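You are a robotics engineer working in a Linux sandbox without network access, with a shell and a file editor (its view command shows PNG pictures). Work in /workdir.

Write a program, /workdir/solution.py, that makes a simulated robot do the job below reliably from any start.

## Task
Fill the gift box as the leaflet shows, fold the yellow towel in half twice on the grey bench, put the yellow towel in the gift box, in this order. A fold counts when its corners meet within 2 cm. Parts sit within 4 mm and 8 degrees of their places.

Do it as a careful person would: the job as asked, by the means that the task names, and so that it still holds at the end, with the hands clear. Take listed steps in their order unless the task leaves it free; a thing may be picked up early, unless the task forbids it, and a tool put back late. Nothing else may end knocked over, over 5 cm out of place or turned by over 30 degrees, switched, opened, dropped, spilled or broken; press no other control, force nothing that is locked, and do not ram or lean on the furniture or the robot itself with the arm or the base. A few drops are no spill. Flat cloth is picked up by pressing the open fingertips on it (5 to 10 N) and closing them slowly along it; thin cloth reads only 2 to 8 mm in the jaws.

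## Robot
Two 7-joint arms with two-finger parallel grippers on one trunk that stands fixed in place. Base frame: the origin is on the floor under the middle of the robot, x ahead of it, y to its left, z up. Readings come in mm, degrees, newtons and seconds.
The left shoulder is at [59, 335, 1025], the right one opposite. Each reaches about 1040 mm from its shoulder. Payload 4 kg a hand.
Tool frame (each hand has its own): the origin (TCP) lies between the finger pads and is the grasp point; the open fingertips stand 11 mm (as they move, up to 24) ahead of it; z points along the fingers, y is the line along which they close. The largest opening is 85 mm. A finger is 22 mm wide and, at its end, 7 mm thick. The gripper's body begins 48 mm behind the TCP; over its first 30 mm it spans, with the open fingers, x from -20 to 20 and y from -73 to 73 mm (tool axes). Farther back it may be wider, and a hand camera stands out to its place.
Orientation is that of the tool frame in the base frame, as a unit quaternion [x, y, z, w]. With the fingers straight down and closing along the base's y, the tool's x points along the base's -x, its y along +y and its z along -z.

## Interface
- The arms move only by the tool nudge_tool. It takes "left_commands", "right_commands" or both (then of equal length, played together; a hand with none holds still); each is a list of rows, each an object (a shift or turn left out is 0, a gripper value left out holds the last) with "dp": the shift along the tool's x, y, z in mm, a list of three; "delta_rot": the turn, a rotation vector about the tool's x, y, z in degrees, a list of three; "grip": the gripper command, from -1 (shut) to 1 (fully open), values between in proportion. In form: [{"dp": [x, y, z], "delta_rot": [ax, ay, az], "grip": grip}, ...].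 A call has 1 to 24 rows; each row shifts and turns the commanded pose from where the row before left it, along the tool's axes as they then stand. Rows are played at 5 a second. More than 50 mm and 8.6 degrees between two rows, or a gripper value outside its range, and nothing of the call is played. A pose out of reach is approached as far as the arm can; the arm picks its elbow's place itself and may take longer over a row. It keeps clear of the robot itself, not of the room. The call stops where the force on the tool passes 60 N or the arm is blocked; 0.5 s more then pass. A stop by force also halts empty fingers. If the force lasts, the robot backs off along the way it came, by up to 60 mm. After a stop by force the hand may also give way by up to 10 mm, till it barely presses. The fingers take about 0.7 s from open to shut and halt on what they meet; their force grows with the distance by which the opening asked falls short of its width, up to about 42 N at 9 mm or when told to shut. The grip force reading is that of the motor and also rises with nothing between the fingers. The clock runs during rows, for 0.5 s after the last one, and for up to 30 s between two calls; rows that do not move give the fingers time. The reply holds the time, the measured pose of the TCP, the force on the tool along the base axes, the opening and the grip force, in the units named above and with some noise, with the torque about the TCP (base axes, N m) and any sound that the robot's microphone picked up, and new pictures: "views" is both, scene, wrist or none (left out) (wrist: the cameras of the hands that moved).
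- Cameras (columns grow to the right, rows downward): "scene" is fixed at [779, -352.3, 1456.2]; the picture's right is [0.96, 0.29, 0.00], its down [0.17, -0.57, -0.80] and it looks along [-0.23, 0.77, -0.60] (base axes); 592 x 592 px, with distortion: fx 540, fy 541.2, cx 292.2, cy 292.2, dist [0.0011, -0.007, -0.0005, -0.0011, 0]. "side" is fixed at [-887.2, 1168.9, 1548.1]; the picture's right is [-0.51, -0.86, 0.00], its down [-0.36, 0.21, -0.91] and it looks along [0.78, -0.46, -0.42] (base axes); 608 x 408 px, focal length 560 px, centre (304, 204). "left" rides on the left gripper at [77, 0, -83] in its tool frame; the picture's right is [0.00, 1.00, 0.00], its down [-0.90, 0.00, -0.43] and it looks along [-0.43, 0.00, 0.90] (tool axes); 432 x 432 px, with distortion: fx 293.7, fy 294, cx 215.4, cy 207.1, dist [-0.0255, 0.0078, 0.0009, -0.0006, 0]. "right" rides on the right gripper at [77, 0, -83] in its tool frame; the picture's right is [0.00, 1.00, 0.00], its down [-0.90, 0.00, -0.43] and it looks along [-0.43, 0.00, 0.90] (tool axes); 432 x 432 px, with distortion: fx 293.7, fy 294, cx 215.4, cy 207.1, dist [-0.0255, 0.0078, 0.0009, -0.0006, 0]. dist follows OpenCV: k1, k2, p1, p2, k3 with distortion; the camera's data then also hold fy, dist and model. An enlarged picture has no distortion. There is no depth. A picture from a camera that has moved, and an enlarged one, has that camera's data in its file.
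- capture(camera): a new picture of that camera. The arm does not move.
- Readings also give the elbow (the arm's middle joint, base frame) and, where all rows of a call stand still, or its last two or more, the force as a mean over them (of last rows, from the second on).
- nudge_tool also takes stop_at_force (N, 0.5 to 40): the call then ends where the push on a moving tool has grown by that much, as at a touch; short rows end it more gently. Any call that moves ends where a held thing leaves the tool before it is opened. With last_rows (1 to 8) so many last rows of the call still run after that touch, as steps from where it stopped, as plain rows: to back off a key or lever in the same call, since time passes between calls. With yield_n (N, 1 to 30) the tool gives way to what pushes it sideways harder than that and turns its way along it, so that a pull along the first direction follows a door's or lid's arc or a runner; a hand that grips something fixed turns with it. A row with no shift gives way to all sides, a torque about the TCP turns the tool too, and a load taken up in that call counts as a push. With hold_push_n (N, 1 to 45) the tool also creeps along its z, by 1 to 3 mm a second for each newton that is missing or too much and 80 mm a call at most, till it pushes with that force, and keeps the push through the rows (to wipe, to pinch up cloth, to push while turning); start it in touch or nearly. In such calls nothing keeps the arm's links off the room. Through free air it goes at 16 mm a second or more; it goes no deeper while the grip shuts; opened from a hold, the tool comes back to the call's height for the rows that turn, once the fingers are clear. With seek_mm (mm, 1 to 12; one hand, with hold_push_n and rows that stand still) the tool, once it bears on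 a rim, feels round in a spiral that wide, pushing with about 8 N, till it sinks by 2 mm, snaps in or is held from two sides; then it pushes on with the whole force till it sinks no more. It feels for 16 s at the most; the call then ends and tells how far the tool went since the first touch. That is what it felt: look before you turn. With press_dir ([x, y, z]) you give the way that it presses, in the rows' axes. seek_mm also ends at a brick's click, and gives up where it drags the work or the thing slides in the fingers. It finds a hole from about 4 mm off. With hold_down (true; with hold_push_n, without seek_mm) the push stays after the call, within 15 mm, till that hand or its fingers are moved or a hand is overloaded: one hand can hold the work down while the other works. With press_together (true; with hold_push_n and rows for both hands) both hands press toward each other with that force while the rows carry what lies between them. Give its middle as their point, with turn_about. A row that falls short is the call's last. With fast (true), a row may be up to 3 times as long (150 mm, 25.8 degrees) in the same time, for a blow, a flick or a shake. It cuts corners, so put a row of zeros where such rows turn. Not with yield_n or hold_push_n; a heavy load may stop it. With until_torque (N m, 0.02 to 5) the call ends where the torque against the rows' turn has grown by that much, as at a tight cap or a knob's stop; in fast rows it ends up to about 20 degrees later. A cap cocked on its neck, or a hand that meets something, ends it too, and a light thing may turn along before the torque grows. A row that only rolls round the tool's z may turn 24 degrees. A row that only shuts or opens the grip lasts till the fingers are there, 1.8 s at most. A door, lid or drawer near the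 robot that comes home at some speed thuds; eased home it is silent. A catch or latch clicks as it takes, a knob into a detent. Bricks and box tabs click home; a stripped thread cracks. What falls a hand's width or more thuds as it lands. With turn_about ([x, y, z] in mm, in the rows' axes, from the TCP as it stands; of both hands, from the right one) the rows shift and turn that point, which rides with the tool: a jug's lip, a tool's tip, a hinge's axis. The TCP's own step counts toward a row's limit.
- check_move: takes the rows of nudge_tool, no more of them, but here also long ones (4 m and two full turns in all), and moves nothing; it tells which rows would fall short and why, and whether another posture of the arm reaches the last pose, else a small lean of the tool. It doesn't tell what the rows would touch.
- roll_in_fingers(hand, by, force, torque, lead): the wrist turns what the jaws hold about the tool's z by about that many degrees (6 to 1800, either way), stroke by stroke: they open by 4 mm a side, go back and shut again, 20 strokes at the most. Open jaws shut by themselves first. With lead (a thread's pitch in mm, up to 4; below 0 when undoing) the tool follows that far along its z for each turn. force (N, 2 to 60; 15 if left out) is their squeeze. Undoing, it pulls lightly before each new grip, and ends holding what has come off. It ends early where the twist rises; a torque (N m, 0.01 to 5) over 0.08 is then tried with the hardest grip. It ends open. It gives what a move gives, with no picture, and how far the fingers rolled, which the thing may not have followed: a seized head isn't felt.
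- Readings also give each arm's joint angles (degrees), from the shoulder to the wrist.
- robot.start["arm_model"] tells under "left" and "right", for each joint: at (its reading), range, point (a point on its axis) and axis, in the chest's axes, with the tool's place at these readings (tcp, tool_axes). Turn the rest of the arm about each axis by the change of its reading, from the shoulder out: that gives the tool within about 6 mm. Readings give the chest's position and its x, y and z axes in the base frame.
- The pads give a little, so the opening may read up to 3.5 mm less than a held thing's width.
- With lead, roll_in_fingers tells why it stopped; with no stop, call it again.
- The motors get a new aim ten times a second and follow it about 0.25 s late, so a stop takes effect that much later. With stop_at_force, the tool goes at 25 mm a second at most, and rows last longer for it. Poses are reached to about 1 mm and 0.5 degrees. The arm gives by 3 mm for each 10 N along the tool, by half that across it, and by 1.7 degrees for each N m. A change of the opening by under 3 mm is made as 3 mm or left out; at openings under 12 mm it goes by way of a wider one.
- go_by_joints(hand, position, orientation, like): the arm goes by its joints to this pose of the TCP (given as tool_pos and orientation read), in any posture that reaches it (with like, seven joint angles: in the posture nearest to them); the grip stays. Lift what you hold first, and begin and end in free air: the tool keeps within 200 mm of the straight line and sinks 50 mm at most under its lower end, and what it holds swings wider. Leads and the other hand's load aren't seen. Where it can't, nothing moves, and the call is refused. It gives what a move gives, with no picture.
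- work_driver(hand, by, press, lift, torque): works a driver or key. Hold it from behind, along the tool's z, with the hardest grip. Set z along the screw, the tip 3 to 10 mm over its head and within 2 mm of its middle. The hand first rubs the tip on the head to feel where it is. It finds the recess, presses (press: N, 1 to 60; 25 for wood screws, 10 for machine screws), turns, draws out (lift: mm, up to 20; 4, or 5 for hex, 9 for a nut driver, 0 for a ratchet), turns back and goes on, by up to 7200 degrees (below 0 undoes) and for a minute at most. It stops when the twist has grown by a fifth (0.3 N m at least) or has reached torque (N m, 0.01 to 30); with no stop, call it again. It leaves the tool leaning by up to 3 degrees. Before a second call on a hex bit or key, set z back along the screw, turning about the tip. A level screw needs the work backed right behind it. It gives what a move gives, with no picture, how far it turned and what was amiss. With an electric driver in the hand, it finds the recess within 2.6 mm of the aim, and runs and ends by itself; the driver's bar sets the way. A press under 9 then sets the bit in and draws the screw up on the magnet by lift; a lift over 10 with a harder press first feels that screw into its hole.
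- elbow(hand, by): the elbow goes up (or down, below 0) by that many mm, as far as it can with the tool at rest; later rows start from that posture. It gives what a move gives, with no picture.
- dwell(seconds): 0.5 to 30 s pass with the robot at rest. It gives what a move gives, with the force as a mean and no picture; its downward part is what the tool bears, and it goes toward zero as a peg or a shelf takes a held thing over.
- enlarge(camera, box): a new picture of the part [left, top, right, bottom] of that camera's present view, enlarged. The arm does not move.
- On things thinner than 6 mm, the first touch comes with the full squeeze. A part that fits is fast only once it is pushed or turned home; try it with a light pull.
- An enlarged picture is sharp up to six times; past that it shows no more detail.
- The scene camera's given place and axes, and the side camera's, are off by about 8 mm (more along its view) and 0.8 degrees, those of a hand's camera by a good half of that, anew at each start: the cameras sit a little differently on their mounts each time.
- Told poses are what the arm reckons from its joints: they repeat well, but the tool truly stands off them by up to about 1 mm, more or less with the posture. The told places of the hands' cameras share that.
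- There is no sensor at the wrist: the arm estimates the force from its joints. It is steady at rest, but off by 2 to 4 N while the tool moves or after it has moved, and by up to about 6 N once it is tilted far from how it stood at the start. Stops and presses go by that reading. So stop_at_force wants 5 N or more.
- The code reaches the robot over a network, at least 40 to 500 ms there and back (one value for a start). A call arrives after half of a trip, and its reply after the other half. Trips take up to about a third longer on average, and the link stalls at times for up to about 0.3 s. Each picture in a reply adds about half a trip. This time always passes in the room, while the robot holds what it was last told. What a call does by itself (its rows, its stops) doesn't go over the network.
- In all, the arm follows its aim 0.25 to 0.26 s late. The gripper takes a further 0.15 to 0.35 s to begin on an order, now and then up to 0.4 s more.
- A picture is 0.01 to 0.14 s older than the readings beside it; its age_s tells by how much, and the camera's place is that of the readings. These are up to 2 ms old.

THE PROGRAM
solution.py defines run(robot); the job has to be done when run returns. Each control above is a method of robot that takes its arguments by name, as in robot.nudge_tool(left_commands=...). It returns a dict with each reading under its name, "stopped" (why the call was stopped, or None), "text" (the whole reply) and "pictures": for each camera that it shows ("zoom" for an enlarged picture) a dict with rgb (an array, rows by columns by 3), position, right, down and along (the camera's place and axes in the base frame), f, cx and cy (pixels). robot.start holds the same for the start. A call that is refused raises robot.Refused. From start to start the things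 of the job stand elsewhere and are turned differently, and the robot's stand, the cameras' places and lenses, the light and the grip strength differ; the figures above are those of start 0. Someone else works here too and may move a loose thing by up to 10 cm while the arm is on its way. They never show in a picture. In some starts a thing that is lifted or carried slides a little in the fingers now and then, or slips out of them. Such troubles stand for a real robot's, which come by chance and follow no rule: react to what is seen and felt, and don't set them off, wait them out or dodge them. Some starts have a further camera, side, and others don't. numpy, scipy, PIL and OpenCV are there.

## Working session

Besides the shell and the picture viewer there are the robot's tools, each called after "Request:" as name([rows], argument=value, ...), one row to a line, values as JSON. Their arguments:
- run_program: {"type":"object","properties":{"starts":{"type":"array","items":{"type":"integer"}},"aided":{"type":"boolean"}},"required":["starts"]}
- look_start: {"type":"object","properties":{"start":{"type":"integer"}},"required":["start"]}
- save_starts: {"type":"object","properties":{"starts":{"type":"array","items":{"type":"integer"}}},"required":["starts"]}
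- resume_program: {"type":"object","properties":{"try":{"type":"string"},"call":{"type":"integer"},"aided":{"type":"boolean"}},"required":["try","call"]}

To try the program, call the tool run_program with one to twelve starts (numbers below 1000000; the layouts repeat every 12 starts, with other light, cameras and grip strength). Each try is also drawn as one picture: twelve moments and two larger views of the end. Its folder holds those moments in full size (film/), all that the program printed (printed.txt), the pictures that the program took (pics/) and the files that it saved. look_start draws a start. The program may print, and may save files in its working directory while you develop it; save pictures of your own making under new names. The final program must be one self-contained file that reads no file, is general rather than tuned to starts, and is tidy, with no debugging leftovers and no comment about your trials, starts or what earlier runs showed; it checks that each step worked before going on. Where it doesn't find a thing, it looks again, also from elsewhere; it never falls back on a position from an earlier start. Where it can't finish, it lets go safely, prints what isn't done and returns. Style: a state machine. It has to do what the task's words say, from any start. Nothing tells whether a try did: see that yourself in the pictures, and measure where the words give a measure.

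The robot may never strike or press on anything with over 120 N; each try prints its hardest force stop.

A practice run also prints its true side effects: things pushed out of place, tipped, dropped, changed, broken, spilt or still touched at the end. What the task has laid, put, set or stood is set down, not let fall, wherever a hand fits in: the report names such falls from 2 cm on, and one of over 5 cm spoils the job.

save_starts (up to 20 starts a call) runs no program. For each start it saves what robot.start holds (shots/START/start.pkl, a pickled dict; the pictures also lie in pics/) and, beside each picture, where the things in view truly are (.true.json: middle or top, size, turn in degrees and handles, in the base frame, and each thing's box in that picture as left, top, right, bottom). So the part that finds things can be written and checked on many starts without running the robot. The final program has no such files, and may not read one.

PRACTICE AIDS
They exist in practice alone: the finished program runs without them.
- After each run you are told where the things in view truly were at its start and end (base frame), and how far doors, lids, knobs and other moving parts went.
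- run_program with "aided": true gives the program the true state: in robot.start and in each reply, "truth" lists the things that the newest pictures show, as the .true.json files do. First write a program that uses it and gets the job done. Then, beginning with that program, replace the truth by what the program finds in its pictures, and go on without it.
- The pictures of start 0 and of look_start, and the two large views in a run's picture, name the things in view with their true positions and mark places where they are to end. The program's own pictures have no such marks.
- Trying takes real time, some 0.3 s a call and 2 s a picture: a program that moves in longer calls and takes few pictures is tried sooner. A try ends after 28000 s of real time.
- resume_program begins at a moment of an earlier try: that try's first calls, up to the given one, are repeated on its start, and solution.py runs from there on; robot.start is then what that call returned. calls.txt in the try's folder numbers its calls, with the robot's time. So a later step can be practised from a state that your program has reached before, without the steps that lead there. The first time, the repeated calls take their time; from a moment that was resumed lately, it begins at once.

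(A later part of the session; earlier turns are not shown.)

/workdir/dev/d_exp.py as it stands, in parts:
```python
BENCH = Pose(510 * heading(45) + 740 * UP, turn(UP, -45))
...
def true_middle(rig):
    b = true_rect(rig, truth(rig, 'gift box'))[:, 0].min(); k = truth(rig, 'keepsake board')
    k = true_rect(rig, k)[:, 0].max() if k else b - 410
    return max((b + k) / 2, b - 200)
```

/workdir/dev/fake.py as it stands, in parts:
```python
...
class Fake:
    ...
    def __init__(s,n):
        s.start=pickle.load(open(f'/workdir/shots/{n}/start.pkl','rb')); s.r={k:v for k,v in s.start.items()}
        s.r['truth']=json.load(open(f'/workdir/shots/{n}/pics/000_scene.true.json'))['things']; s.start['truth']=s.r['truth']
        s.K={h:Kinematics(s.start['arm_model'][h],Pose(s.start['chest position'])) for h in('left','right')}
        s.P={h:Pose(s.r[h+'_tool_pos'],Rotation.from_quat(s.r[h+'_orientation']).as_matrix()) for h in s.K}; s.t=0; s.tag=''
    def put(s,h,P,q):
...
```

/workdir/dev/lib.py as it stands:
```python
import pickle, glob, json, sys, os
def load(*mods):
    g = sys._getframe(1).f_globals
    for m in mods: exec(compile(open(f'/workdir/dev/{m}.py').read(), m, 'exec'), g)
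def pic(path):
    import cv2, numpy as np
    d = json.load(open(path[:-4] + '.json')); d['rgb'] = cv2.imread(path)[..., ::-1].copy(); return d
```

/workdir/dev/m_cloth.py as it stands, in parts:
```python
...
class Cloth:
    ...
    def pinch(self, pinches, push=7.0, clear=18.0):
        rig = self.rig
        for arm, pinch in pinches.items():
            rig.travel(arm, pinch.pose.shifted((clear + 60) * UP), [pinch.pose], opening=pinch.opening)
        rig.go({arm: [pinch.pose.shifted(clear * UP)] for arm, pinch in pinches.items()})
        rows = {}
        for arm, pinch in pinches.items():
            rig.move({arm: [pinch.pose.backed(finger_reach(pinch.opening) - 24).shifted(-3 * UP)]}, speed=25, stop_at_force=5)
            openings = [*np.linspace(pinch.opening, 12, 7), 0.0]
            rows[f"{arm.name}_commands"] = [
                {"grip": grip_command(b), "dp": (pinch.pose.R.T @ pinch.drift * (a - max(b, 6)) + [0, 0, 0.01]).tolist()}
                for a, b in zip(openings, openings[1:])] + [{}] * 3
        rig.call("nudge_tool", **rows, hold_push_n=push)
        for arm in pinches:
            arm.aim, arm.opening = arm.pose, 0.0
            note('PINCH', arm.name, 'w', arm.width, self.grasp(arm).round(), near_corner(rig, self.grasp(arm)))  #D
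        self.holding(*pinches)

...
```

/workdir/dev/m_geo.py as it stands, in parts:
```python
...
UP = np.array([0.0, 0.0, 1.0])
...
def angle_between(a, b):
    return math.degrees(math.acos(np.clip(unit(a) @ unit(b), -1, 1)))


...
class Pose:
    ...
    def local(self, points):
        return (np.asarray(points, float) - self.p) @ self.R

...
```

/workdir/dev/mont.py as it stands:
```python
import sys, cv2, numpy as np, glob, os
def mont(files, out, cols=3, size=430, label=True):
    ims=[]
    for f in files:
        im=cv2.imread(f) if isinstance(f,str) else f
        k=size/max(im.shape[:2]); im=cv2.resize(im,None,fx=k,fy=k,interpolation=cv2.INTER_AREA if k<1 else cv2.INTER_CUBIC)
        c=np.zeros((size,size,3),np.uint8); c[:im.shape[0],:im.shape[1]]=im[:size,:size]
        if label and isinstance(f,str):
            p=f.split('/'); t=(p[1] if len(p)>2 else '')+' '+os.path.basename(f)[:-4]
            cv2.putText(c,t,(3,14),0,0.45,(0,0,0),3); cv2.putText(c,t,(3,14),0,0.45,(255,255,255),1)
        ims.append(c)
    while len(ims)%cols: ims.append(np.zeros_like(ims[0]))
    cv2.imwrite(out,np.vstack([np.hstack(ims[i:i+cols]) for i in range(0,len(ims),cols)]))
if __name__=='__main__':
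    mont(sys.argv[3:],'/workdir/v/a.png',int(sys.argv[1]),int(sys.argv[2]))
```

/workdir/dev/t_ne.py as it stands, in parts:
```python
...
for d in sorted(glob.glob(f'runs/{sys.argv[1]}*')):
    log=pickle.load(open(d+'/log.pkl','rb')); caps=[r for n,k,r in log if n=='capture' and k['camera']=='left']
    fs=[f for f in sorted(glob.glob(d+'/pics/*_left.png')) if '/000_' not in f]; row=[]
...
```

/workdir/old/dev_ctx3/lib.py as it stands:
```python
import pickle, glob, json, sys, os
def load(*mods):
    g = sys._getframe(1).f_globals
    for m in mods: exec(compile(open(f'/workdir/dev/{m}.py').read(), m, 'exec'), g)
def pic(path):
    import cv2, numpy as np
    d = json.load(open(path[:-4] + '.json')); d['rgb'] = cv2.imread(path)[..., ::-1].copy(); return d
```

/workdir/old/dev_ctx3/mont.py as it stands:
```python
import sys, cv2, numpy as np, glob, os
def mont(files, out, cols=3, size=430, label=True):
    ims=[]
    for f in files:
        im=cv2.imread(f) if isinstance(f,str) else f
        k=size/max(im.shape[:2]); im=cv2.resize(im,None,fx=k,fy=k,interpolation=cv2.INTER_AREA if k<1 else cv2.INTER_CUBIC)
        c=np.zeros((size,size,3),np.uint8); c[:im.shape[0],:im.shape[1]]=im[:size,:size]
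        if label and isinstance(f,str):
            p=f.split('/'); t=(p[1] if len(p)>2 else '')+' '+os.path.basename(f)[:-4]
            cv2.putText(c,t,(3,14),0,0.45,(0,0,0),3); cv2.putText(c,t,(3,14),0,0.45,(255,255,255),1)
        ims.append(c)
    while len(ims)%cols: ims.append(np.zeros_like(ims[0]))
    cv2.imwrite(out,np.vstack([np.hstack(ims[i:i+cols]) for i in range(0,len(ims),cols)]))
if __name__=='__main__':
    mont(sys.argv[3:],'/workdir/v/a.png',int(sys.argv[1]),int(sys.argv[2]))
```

```bash
cd /workdir; dev/lg 025 '^\[[0-9. ]*\] [A-Z]\|real\|Err\|Trou' 230 | grep -v "stops so far" | sed 's/^\[\([0-9]*\) [0-9.]*\]/\1/'; cd dev; python3 t_ne.py 025 8 1
```

```text
== runs/025_start0
0 MIDDLE -13.2
4 TIPS (74,120 f6.8 a127 d221 c0[-32,-9,0])
4 STATE heap [[42,112,4],[38,218,2],[-21,324,16],[46,157,60]]
8 PINCH left w 14.8 [34,181,19] c3[2,-31,33]
13 HANG 200 true 207 c3[-17,-39,8]
19 TIPS 
19 STATE laid [[21,236,31],[-33,183,12],[33,312,3],[-88,229,3]]
23 PINCH left w 7.3 [-22,250,6] c0[24,-18,14]
28 HANG 200 true 201 c3[-26,-19,-34]
34 TIPS (40,150 f0 a91 d256 c2[-3,0,-1])
34 STATE laid [[81,303,44],[-63,254,55],[37,150,3],[-69,278,48]]
40 PINCH right w 4.5 [23,166,-0] c2[10,-14,12]
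44 TIPS (-13,68 f5.9 a123 d334 c3[-3,0,1])
48 PINCH left w 7.6 [-4,80,9] c3[-10,-11,-5]
50 TROUBLE a move was cut short (fell short)
58 TIPS (157,161 f0.3 a93 d262 c1[-5,0,0])
58 STATE laid [[-139,253,3],[152,161,4],[183,225,4],[-143,230,22]]
63 PINCH right w 4.5 [144,178,-0] c1[12,-7,3]
67 TIPS (-72,66 f0.5 a93 d367 c3[0,2,-1])
71 PINCH left w 4.5 [-57,73,2] c3[-17,-9,2]
73 TROUBLE a move was cut short (stopped in row 7 (left hand): the held thing left the tool; the commanded pose is now the measured one)
79 TROUBLE a move was cut short (fell short)
81 real 721
== runs/025_start1
0 MIDDLE 76.9
4 TIPS (142,84 f5.2 a119 d192 c0[-20,-5,-1])
4 STATE heap [[122,79,3],[124,189,3],[78,291,13],[115,131,68]]
8 PINCH left w 21.2 [110,150,15] c3[-19,-14,31]
13 HANG 200 true 126 c3[-18,-16,23]
19 TIPS 
19 STATE laid [[163,247,3],[42,248,4],[122,353,3],[-9,233,3]]
23 PINCH left w 9.6 [50,275,16] c1[-24,-24,-13]
28 HANG 272.5 true 279 c3[-35,-27,-52]
34 TIPS (50,168 f2.5 a93 d303 c0[-2,33,21]) (91,151 f7 a121 d270 c1[5,-5,3])
34 STATE laid [[48,201,25],[96,146,7],[136,181,21],[6,269,28]]
36 TROUBLE the right arm was stopped on its way
43 TIPS (51,169 f3.7 a97 d304 c0[-2,32,21]) (95,150 f5.4 a117 d268 c1[1,-4,3])
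43 STATE laid [[48,201,25],[96,146,7],[136,181,21],[6,269,28]]
48 PINCH right w 10.4 [101,177,3] c1[-5,-21,4]
52 TIPS (86,129 f0.5 a92 d326 c3[8,-4,-1])
56 PINCH left w 3.6 [102,129,2] c3[-9,-1,2]
60 TAUT 360.5 443.4 stopped in row 9 (left hand):  [3.8,-1.1,1.2] [-4.5,2.6,0] 3.6 7.5
61 STRETCHED [[-120,94,82],[276,85,209],[218,107,329],[-203,89,339]]
63 TROUBLE a move was cut short (fell short)
70 TIPS (-95,103 f0.3 a91 d356 c0[5,-3,-1]) (216,165 f0.6 a92 d262 c1[5,-1,1])
70 STATE laid [[-90,100,3],[221,165,5],[170,298,8],[-12,310,23]]
74 PINCH left w 6.4 [-10,177,6] c0[-97,-71,-3]
79 HANG 303.2 true 319 c3[40,83,-65]
85 TIPS (76,136 f4.8 a119 d263 c1[39,14,-1]) (160,140 f2.3 a105 d240 c2[5,22,18])
85 STATE laid [[40,256,3],[115,150,3],[165,162,22],[102,365,6]]
90 PINCH right w 7.2 [146,156,5] c2[2,2,19]
94 TIPS (78,231 f0.4 a94 d348 c3[6,-5,-1]) (60,163 f1.6 a104 d342 c3[24,63,-1]) (92,102 f2.3 a89 d323 c0[69,-7,-1])
98 PINCH left w 4 [78,204,3] c3[-2,3,1]
101 TAUT 404.3 427.6 stopped in row 8 (left hand):  [1.4,-0.4,1] [-1.7,2.5,-0.1] 3.6 6
102 STRETCHED [[-85,88,104],[284,102,267],[231,82,345],[-180,93,339]]
104 TROUBLE a move was cut short (fell short)
107 real 807
== runs/025_start10
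0 MIDDLE 66.6
4 TIPS (-137,163 f0.8 a99 d416 c3[62,10,59]) (2,94 f1 a91 d268 c0[-32,4,-1])
4 STATE heap [[-30,97,3],[-8,203,3],[-57,317,3],[-74,174,63]]
8 PINCH left w 16.1 [-27,163,14] c3[-23,6,13]
13 HANG 200 true 193 c0[18,-29,-83]
19 TIPS 
19 STATE laid [[89,228,18],[43,264,18],[24,193,3],[47,210,9]]
23 PINCH left w 7.9 [42,258,15] c1[-11,8,-6]
28 HANG 327.1 true 332 c3[15,-30,-23]
34 TIPS (76,102 f2.4 a112 d230 c2[35,68,-1]) (111,107 f1.8 a104 d220 c2[0,63,-1])
34 STATE laid [[91,292,20],[-28,168,3],[110,170,3],[53,264,26]]
40 PINCH right w 7.2 [92,119,0] c2[-1,43,2]
44 TIPS (54,187 f0.8 a92 d343 c0[33,-31,0]) (43,108 f1.1 a85 d343 c3[7,-3,-1])
48 PINCH left w 4 [69,187,-0] c0[20,-6,7]
51 TAUT 396.2 424.2 stopped in row 9 (left hand):  [3.6,-0.4,-1.7] [-1.9,-0.8,-1] 4 6.8
52 STRETCHED [[-163,81,341],[151,55,246],[235,130,284],[-99,78,125]]
59 TIPS 
59 TROUBLE no corner of the towel lies free
67 TIPS (-27,168 f9.7 a131 d340 c1[5,-3,-1]) (74,146 f1.8 a108 d268 c2[11,86,23])
67 STATE laid [[-107,298,3],[-22,165,3],[85,232,27],[-62,189,3]]
72 PINCH right w 4 [72,167,2] c2[16,71,28]
76 TIPS 
76 TROUBLE no end of the towel lies free
84 TIPS 
84 STATE laid [[262,-325,-737],[216,-340,-726],[49,-187,-737],[118,-292,-737]]
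88 PINCH left w 0 [99,-13,-1] c2[-52,-174,-736]
88 TROUBLE the towel slipped from the fingers
92 TIPS 
92 STATE laid [[262,-325,-737],[216,-340,-725],[47,-187,-737],[118,-292,-737]]
96 PINCH left w 0 [101,-14,-0] c2[-54,-173,-737]
96 TROUBLE the towel slipped from the fingers
98 real 882.4
== runs/025_start11
0 MIDDLE 14.2
4 TIPS (89,149 f0.8 a99 d250 c3[7,4,-1])
4 STATE heap [[130,189,3],[101,298,3],[13,375,3],[96,153,3]]
8 PINCH left w 10.4 [80,220,10] c0[29,-34,-7]
13 HANG 272.4 true 278 c3[12,-56,-30]
19 TIPS (-26,145 f7.4 a62 d291 c2[6,4,9]) (-5,150 f6.8 a103 d284 c2[-15,-1,9]) (48,157 f0.5 a96 d268 c1[7,4,-1])
19 STATE laid [[41,245,26],[54,161,3],[-20,149,13],[28,248,66]]
25 PINCH right w 4.1 [47,184,-1] c1[1,-14,6]
29 TIPS (-40,147 f2.2 a117 d361 c3[4,-23,-1]) (-41,81 f0.9 a85 d363 c3[6,42,-1])
33 PINCH left w 4.4 [-31,92,0] c3[2,22,3]
36 TAUT 432.1 470 None [2.8,-0.6,-1.1] [0.1,-0.6,-3.3] 4.4 4.1
36 STRETCHED [[-150,81,118],[190,83,340],[9,88,146],[-274,104,341]]
38 TROUBLE a move was cut short (fell short)
46 TIPS (-137,115 f0.5 a94 d346 c0[7,5,6]) (18,129 f0.7 a88 d255 c2[7,4,-1])
46 STATE laid [[-129,120,10],[137,265,30],[25,133,3],[-101,236,60]]
51 PINCH right w 4.1 [18,152,-1] c2[2,-13,8]
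55 TIPS (-88,189 f0.9 a94 d397 c0[38,-28,-1])
59 PINCH left w 4.1 [-71,187,0] c0[25,-13,2]
61 STRETCHED [[-277,83,331],[34,97,121],[194,83,339],[-180,59,183]]
68 TIPS (60,155 f0.4 a90 d201 c1[7,5,4])
72 PINCH left w 3.3 [71,182,3] c1[6,-6,14]
75 TAUT 182.4 258 None [4.8,-1.4,-2] [-4.9,-0.6,-3.2] 3 3.7
76 HUNG [[-97,-21,60],[-110,-53,459],[145,-74,444],[-21,-55,109]]
80 real 691.9
== runs/025_start3
0 MIDDLE 15.5
4 TIPS (-39,74 f0.7 a97 d248 c3[7,2,-1]) (74,104 f1.4 a100 d212 c0[-31,4,-1])
4 STATE heap [[42,108,3],[57,215,3],[8,329,3],[-32,76,3]]
8 PINCH left w 4.7 [-5,155,9] c0[21,-49,-6]
13 HANG 369.8 true 366 c3[-18,-49,-51]
19 TIPS (39,121 f0.7 a95 d240 c1[6,2,0])
19 STATE laid [[57,278,14],[45,123,4],[-16,187,3],[-11,242,31]]
25 PINCH right w 4.4 [52,142,1] c1[-6,-12,3]
29 TIPS (-94,147 f0.9 a96 d398 c3[7,-2,-1])
33 PINCH left w 3.9 [-82,139,-0] c3[-2,2,4]
35 STRETCHED [[-163,83,140],[194,80,334],[46,104,133],[-305,89,341]]
42 TIPS (-117,133 f0.2 a92 d350 c0[8,1,2]) (67,109 f0.5 a90 d223 c2[4,3,-1])
46 PINCH left w 4.4 [78,137,3] c2[9,-8,1]
49 TAUT 201.1 238.7 stopped in row 11 (left hand): [1.1,1.4,-0.4] [-2.3,-0.6,-0.8] 4.4 3.6
51 HUNG [[126,37,75],[121,-74,444],[-95,-48,452],[-113,54,87]]
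60 TIPS (-142,57 f0 a90 d321 c3[10,2,0]) (144,57 f0.4 a91 d159 c0[2,2,0])
60 STATE flat [[146,59,4],[146,172,13],[-127,191,16],[-132,59,4]]
60 SUCCESS 286.1
60 real 416.8
== runs/025_start5
0 MIDDLE 12.6
4 TIPS (161,119 f7.9 a134 d219 c0[-33,-7,0])
4 STATE heap [[129,112,4],[124,219,2],[72,323,13],[129,159,62]]
8 PINCH left w 16.5 [127,181,20] c3[2,-28,28]
13 HANG 200 true 221 c0[-17,-51,-37]
19 TIPS 
19 STATE laid [[42,230,8],[127,170,3],[10,234,3],[-72,238,25]]
23 PINCH left w 7.5 [77,237,5] c0[-10,-5,-1]
28 HANG 253.1 true 214 c0[-12,10,-4]
34 TIPS (-64,131 f0.1 a92 d302 c3[1,-2,1]) (31,116 f1.1 a103 d238 c2[50,55,14])
34 STATE laid [[-63,376,4],[-24,266,66],[81,171,18],[-62,129,5]]
40 PINCH right w 3.5 [-36,147,8] c3[-24,-14,-1]
44 TIPS (65,91 f2.2 a106 d309 c1[32,30,-1])
44 REFUSED go_by_joints it found no way there; nothing moved
44 TROUBLE it found no way there; nothing moved
52 TIPS (-60,144 f1.1 a91 d309 c0[76,57,-1])
52 STATE laid [[16,201,3],[97,123,3],[111,218,4],[40,280,24]]
57 PINCH right w 6.1 [-26,151,6] c0[43,55,-3]
61 TIPS (52,99 f7.9 a117 d313 c2[-2,1,1])
65 PINCH left w 8.4 [53,74,6] c2[-8,7,6]
68 TAUT 352.5 366.2 stopped in row 6 (left hand):  [4.2,-0.6,-0.2] [-3.7,-0.6,0.9] 7.5 3.2
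69 STRETCHED [[102,75,335],[-161,92,184],[-189,92,344],[82,172,253]]
70 TROUBLE a move was cut short (fell short)
78 TIPS (-183,169 f3.5 a91 d413 c1[20,-22,1]) (-164,149 f3.1 a91 d386 c1[1,-3,1]) (132,138 f1.2 a103 d235 c0[-65,33,9])
78 STATE laid [[67,171,13],[-163,146,5],[-105,221,36],[83,269,3]]
83 PINCH right w 6.7 [117,156,0] c0[-33,5,20]
87 TIPS (-18,141 f0.6 a86 d347 c2[1,-1,-1]) (28,84 f1.9 a94 d325 c2[-46,56,-1])
91 PINCH left w 4.1 [-2,144,2] c2[-7,-1,23]
94 TAUT 401 470 None [4.2,-3.5,-0.4] [-4.2,-2.2,1] 4.1 4.9
94 STRETCHED [[141,78,334],[-96,73,178],[-297,91,362],[35,119,131]]
101 TIPS 
101 TROUBLE no corner of the towel lies free
105 real 825.9
```

View /workdir/v/a.png

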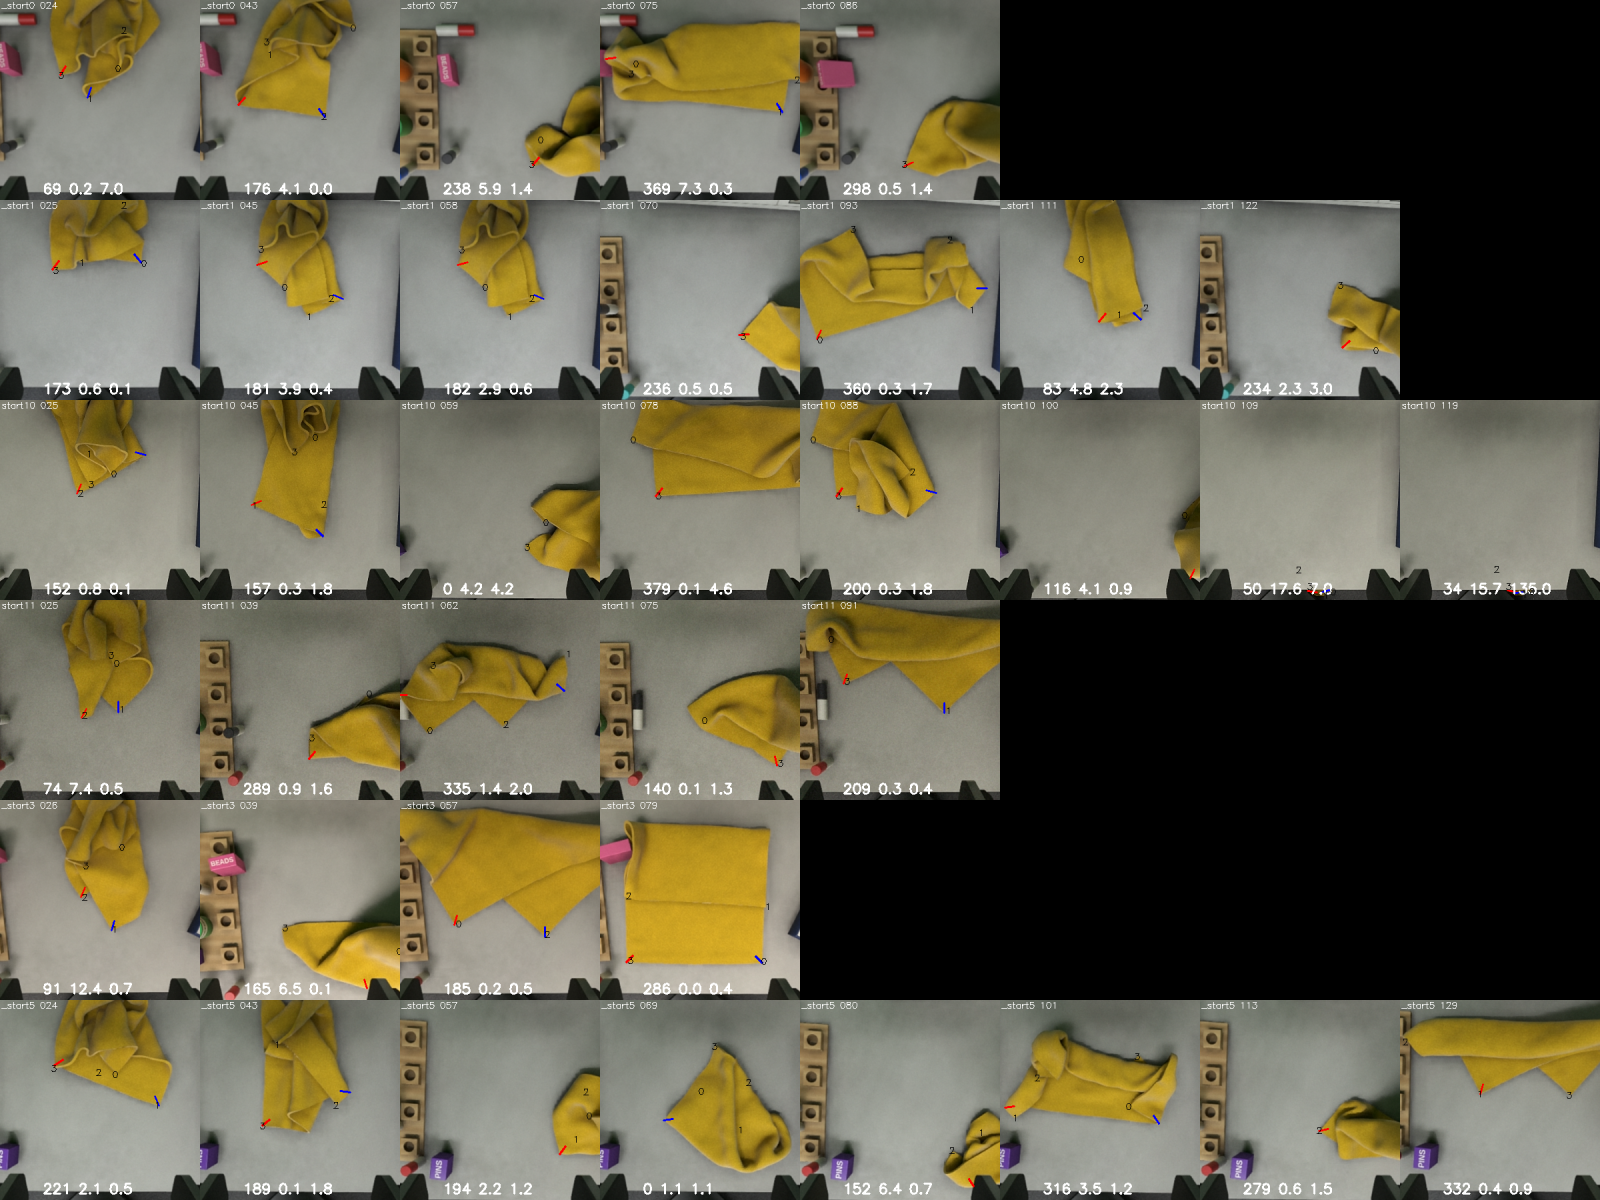

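```bash
cd /workdir; for s in 0 1 11 5; do echo == $s; grep -B2 "TROUBLE" runs/025_start$s/log.txt | grep "  !\|stopped" | cut -c1-420; done; echo; sed -n '/^\[72 /,/^\[84 /p' runs/025_start10/log.txt | cut -c1-200
```

```text
== 0
[73 201.2]   . nudge  l[271.6, 569.1, 1012.5] w0.0 F[0.8, 0.1, 1.0] J[-75, 6, -28, 108, 3, 67, 82] r[523.1, 316.8, 1078.3] w3.9 F[0.0, -2.1, -1.6] J[76, 46, 51, 58, 128, -50, -76] stopped in row 7 (left hand): the held thing left the tool; the commanded pose is now the measured one  (9s)
[73 201.2] TROUBLE a move was cut short (stopped in row 7 (left hand): the held thing left the tool; the commanded pose is now the measured one)
== 1
[36 82.8]   . go_by  r[451.5, 259.4, 740.8] w85.5 F[1.2, 0.1, 0.3] J[29, 66, -34, 79, 17, 16, -41] stopped (right hand): the arm was blocked (hand on something outside); the commanded pose is now the measured one  (7s)
[36 82.8]   ! ['stops so far: 1']
[36 82.8] TROUBLE the right arm was stopped on its way
[63 152.7]   ! ['stops so far: 1']
[104 250.6]   ! ['stops so far: 1']
== 11
== 5

[72 166.1]   . nudge {'hold_push_n': 7.0} r[527.4, 424.5, 768.4] w4.0 F[-0.1, -2.8, 6.8] J[64, 79, 20, 27, -16, 42, -7]   (21s)
[72 166.1] PINCH right w 4.0 [72.0, 167.0, 2.0] c2[16, 71, 28]
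[73 170.5]   . nudge  r[466.3, 402.5, 1153.8] w3.1 F[1.1, -0.7, -1.4] J[62, 46, 0, 36, 3, 51, 62]   (19s)
[74 174.0]   . nudge  r[594.8, 276.7, 1043.4] w3.1 F[1.1, -1.7, 0.2] J[43, 46, -7, 50, -4, 45, 81]   (14s)
[75 176.3]   . nudge  l[448.6, 457.5, 1040.4] w85.2 F[0.9, -2.5, -0.7] J[-13, 4, -3, 106, 13, 56, -41]   (9s)
[76 176.3]   . captu {'camera': 'left'}    (3s)
[76 176.3] TIPS 
[76 176.3] TROUBLE no end of the towel lies free
[77 178.6]   . nudge  l[328.3, 548.9, 1040.4] w85.2 F[1.5, -1.5, -0.1] J[-25, -6, 11, 116, 5, 52, -12]   (7s)
[78 183.9]   . nudge  r[563.3, 464.7, 802.2] w3.1 F[0.9, -1.0, 0.4] J[60, 78, 11, 33, -20, 20, -2]   (25s)
[79 186.7]   . nudge  r[563.8, 464.6, 805.4] w50.4 F[-0.3, -2.7, -0.8] J[60, 78, 10, 33, -20, 21, -2]   (10s)
[80 187.8]   . nudge  r[564.8, 464.7, 896.4] w50.4 F[-0.5, -0.2, -0.9] J[60, 71, 12, 30, -19, 30, -4]   (5s)
[81 191.5]   . nudge  r[420.6, 143.6, 902.6] w85.2 F[1.4, -0.8, 0.8] J[14, 67, -31, 130, 32, -80, 30]   (13s)
[82 193.4]   . nudge  r[419.4, 143.0, 814.4] w85.2 F[2.6, -2.1, -0.7] J[16, 81, -26, 123, 38, -85, 34]   (7s)
[83 195.2]   . nudge  l[484.8, 392.5, 1039.1] w85.2 F[-1.0, -0.3, 0.4] J[-6, 9, -9, 101, 17, 59, -55]   (11s)
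[84 195.2]   . captu {'camera': 'left'}    (3s)
```

View /workdir/runs/025_start10/film.png

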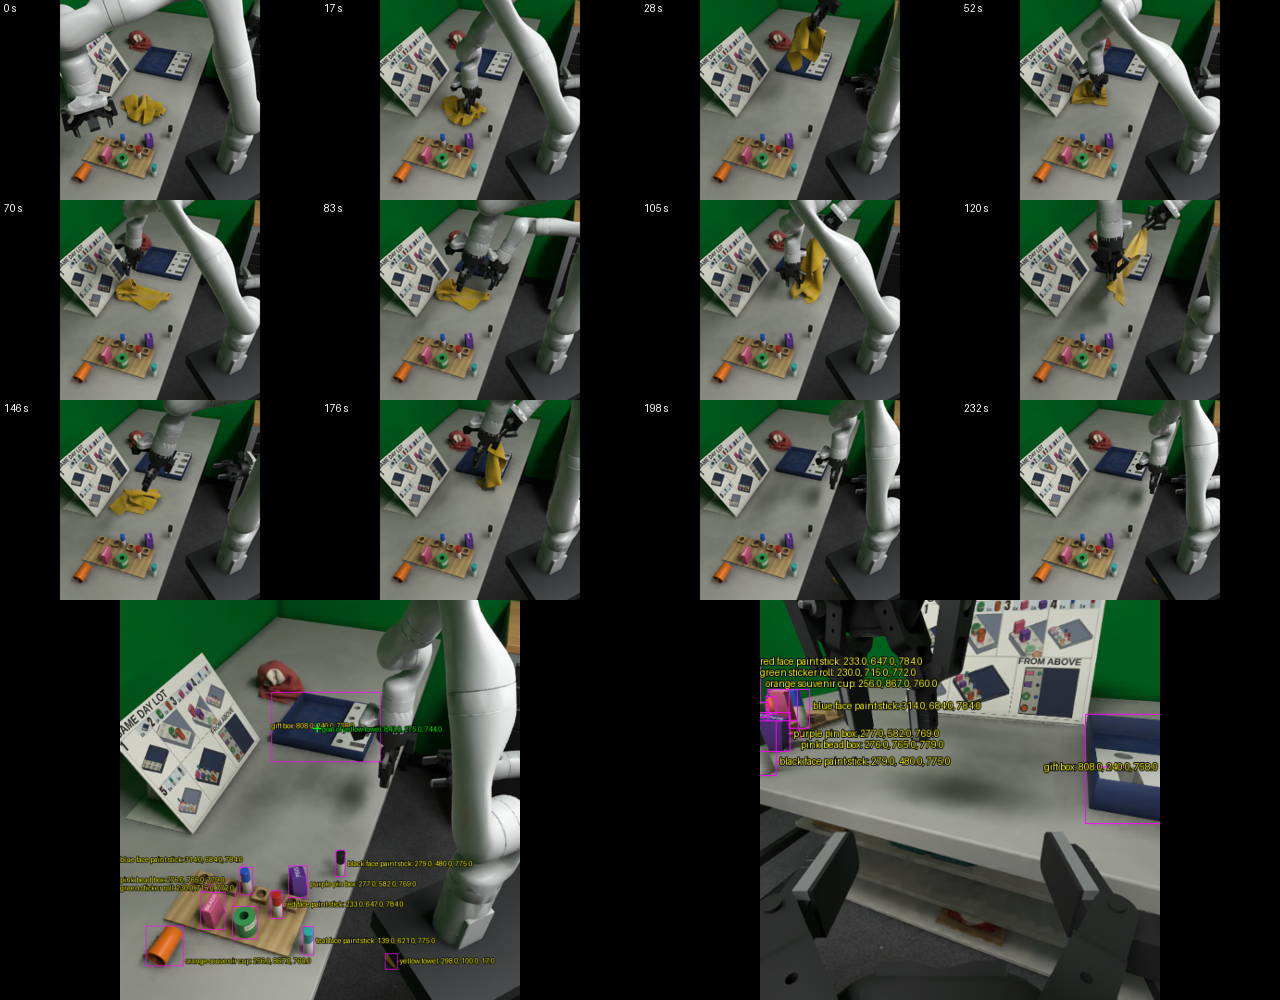

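```bash
cd /workdir; cat > dev/cl <<'E'
#!/usr/bin/env python3
"""cl RUNDIR from to : compact call list in the bench frame"""
import sys; sys.path.insert(0,'/workdir/dev')
from lib import *
load('m_geo','d_exp')
log=pickle.load(open(glob.glob(f'/workdir/runs/{sys.argv[1]}')[0]+'/log.pkl','rb'))
for i,(n,k,r) in enumerate(log):
    if not int(sys.argv[2])<=i<=int(sys.argv[3]): continue
    o=f"{i} {r.get('clock',0):.1f} {n[:5]} "
    for h in('left','right'):
        if h+'_commands' in k or k.get('hand')==h:
            R=BENCH.R.T@Rotation.from_quat(r[h+'_orientation']).as_matrix()
            o+=f"{h[0].upper()}{BENCH.local(r[h+'_tool_pos']).round().astype(int).tolist()} ln{angle_between(R[:,2],-UP):.0f} w{r[h+'_width']} J{[round(a) for a in r[h+'_joint angles']]} ".replace(', ',',')
            if len(sys.argv)>4: o+=f"F{(BENCH.R.T@r[h+'_force']).round().astype(int).tolist()} "
    b=[t for t in r.get('truth',[]) if t['name']=='gift box' and 'centre' in t]
    print(o,(r.get('stopped') or '')[:90],b and BENCH.local(b[0]['centre']).round().astype(int)[:2].tolist() or '')
E
chmod +x dev/cl; dev/cl 025_start0 40 81; dev/cl 025_start1 59 64; dev/cl 025_start11 35 39; dev/cl 025_start5 68 71
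```

```text
40 102.3 nudge R[27,161,26] ln38 w4.5 J[58,79,7,28,-29,39,35]   [340, 194]
41 105.5 nudge R[-42,102,445] ln56 w3.9 J[75,45,17,38,-7,42,58]   [340, 194]
42 108.4 nudge R[144,107,306] ln40 w3.9 J[56,47,8,48,-13,46,79]   [340, 194]
43 110.6 nudge L[-84,129,298] ln18 w85.1 J[-38,0,-14,111,8,52,-26]   [340, 194]
44 0.0 captu   [340, 194]
45 112.6 nudge L[-4,79,99] ln0 w48.4 J[-29,28,-20,118,16,37,-12]   [340, 194]
46 113.5 nudge L[-4,80,40] ln0 w48.4 J[-26,35,-15,121,20,27,-16]   [340, 194]
47 114.8 nudge L[-4,80,32] ln0 w48.4 J[-25,36,-14,121,20,25,-16]  stopped in row 4 (left hand): the force on the tool changed by as much as was asked; the c [340, 194]
48 123.8 nudge L[-4,80,33] ln0 w7.6 J[-25,36,-14,122,20,25,-16]   [340, 194]
49 125.5 nudge L[-2,80,91] ln0 w6.7 J[-29,28,-19,118,16,35,-12]   [340, 194]
50 128.1 nudge L[-221,91,363] ln0 w6.7 J[-76,3,-26,93,1,84,95] R[134,72,352] ln45 w3.9 J[59,38,8,61,-8,37,85]   [340, 194]
51 133.5 nudge L[-124,231,71] ln1 w5.9 J[-49,40,-19,99,19,44,-25] R[111,223,74] ln49 w3.9 J[60,77,19,34,-32,23,5]   [340, 194]
52 134.8 nudge L[-124,231,72] ln1 w50.1 J[-49,40,-19,99,19,44,-26] R[111,223,73] ln49 w49.6 J[60,77,19,34,-32,23,5]   [340, 194]
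53 135.8 nudge L[-124,231,162] ln1 w50.1 J[-52,32,-23,94,16,57,-23] R[111,222,164] ln49 w49.6 J[60,70,22,31,-29,32,1]   [340, 194]
54 142.9 go_by R[117,-110,170] ln86 w49.6 J[51,59,-2,131,15,-95,4]   [340, 194]
55 144.3 nudge R[117,-110,170] ln86 w85.1 J[51,59,-2,131,15,-95,4]   [340, 194]
56 145.2 nudge R[117,-110,80] ln86 w85.1 J[52,74,-1,124,15,-103,6]   [340, 194]
57 146.8 nudge L[-13,110,301] ln18 w84.8 J[-37,3,-29,108,15,56,-44]   [340, 194]
58 0.0 captu   [340, 194]
59 149.5 nudge L[-242,129,300] ln18 w84.8 J[-57,-3,-1,113,-4,52,13]   [340, 194]
60 153.3 nudge R[151,169,104] ln38 w48.4 J[56,74,42,30,111,-56,-128]   [340, 194]
61 154.2 nudge R[152,169,44] ln38 w48.4 J[56,79,40,32,108,-51,-123]   [340, 194]
62 156.1 nudge R[150,171,24] ln38 w48.4 J[55,81,40,31,107,-50,-123]  stopped in row 5 (right hand): the force on the tool changed by as much as was asked; the  [340, 194]
63 174.4 nudge R[147,172,26] ln38 w4.5 J[56,80,40,31,107,-50,-123]   [317, 192]
64 177.8 nudge R[-36,103,415] ln52 w3.9 J[85,52,58,38,130,-51,-106]   [317, 192]
65 181.1 nudge R[144,106,306] ln40 w3.9 J[70,52,50,49,126,-55,-85]   [317, 192]
66 183.2 nudge L[-84,131,301] ln18 w84.8 J[-42,0,-19,110,8,53,-26]   [317, 192]
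67 0.0 captu   [317, 192]
68 185.7 nudge L[-58,72,103] ln0 w47.9 J[-41,25,-25,123,18,36,22]   [317, 192]
69 187.4 nudge L[-57,72,44] ln0 w47.9 J[-35,33,-18,126,24,24,16]   [317, 192]
70 189.2 nudge L[-57,73,24] ln0 w47.9 J[-33,36,-15,127,26,20,14]  stopped in row 5 (left hand): the force on the tool changed by as much as was asked; the c [317, 192]
71 198.1 nudge L[-57,74,26] ln0 w4.5 J[-33,35,-15,127,25,20,14]   [317, 192]
72 199.1 nudge L[-57,72,84] ln0 w3.9 J[-39,27,-22,124,20,32,19]   [317, 192]
73 201.2 nudge L[-210,84,272] ln0 w0.0 J[-75,6,-28,108,3,67,82] R[146,84,338] ln43 w3.9 J[76,46,51,58,128,-50,-76]  stopped in row 7 (left hand): the held thing left the tool; the commanded pose is now the  [317, 192]
74 204.2 nudge L[-233,110,300] ln18 w0.0 J[-79,-6,-21,116,-7,52,16]   [317, 192]
75 209.5 nudge R[0,218,73] ln56 w3.9 J[75,86,64,35,80,-29,-154]   [317, 192]
76 210.9 nudge R[0,218,73] ln56 w49.6 J[75,86,64,35,80,-29,-154]   [317, 192]
77 211.8 nudge R[-1,217,163] ln56 w49.6 J[76,79,67,35,88,-36,-162]   [317, 192]
78 215.5 nudge R[128,-107,170] ln86 w85.1 J[99,95,75,132,-8,-102,-80]   [317, 192]
79 217.2 nudge R[129,-106,82] ln86 w85.1 J[99,104,64,125,-21,-99,-76]   [317, 192]
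80 218.2 nudge R[117,-111,171] ln86 w85.1 J[102,94,74,132,-9,-98,-80]   [317, 192]
81 219.1 nudge R[117,-111,80] ln86 w85.1 J[101,101,60,125,-22,-97,-72]   [317, 192]
59 144.2 nudge L[-175,89,361] ln0 w3.6 J[-64,2,-23,94,1,84,86]   [424, 173]
60 146.8 nudge L[-202,89,361] ln0 w3.6 J[-67,2,-20,94,1,84,91]  stopped in row 9 (left hand): the force on the tool changed by as much as was asked; the c [424, 173]
61 147.9 nudge L[-193,88,361] ln0 w3.6 J[-66,2,-21,94,1,84,89]   [424, 173]
62 150.1 nudge L[-223,110,244] ln0 w3.6 J[-65,10,-18,108,4,62,92] R[201,92,229] ln44 w7.5 J[42,46,-15,70,19,22,73]   [424, 173]
63 152.7 nudge L[-179,250,148] ln0 w2.3 J[-46,33,-3,92,2,55,17] R[238,234,136] ln54 w8.1 J[42,70,-10,42,-8,15,32]   [424, 173]
64 156.3 nudge L[-28,231,74] ln0 w2.0 J[-25,40,2,95,-1,44,-19] R[185,222,76] ln46 w7.5 J[53,75,8,34,-12,25,-1]   [424, 173]
35 94.2 nudge L[-254,90,363] ln0 w4.4 J[-75,3,-20,93,1,84,99] R[176,75,348] ln44 w4.1 J[42,40,-22,60,22,39,69]   [395, 196]
36 96.7 nudge L[-292,91,362] ln0 w4.4 J[-78,4,-17,92,1,84,106]   [395, 196]
37 98.8 nudge L[-321,110,242] ln0 w4.4 J[-80,13,-18,104,5,63,106] R[146,93,228] ln44 w4.1 J[48,47,-15,67,28,24,60]   [395, 196]
38 102.0 nudge L[-282,249,147] ln0 w3.7 J[-57,34,-1,91,1,56,30] R[190,235,135] ln54 w3.7 J[47,70,-6,40,2,16,17]   [395, 196]
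39 106.1 nudge L[-86,231,73] ln0 w3.7 J[-31,39,1,98,-1,43,-12] R[119,220,74] ln48 w3.7 J[55,76,2,34,-4,22,-7]   [395, 196]
68 157.6 nudge L[-188,90,363] ln0 w7.5 J[-106,38,-108,93,36,98,45]  stopped in row 6 (left hand): the force on the tool changed by as much as was asked; the c [377, 208]
69 158.4 nudge L[-179,91,362] ln0 w7.5 J[-104,36,-107,93,35,98,44]   [377, 208]
70 160.4 nudge L[-211,110,243] ln1 w7.5 J[-103,45,-97,107,45,83,41] R[133,92,232] ln45 w3.2 J[71,48,32,70,-50,27,114]   [377, 208]
71 165.0 nudge L[-89,231,74] ln0 w6.4 J[-62,49,-48,98,44,54,-50] R[117,221,77] ln48 w3.2 J[65,79,46,34,-68,31,18]   [377, 208]
```

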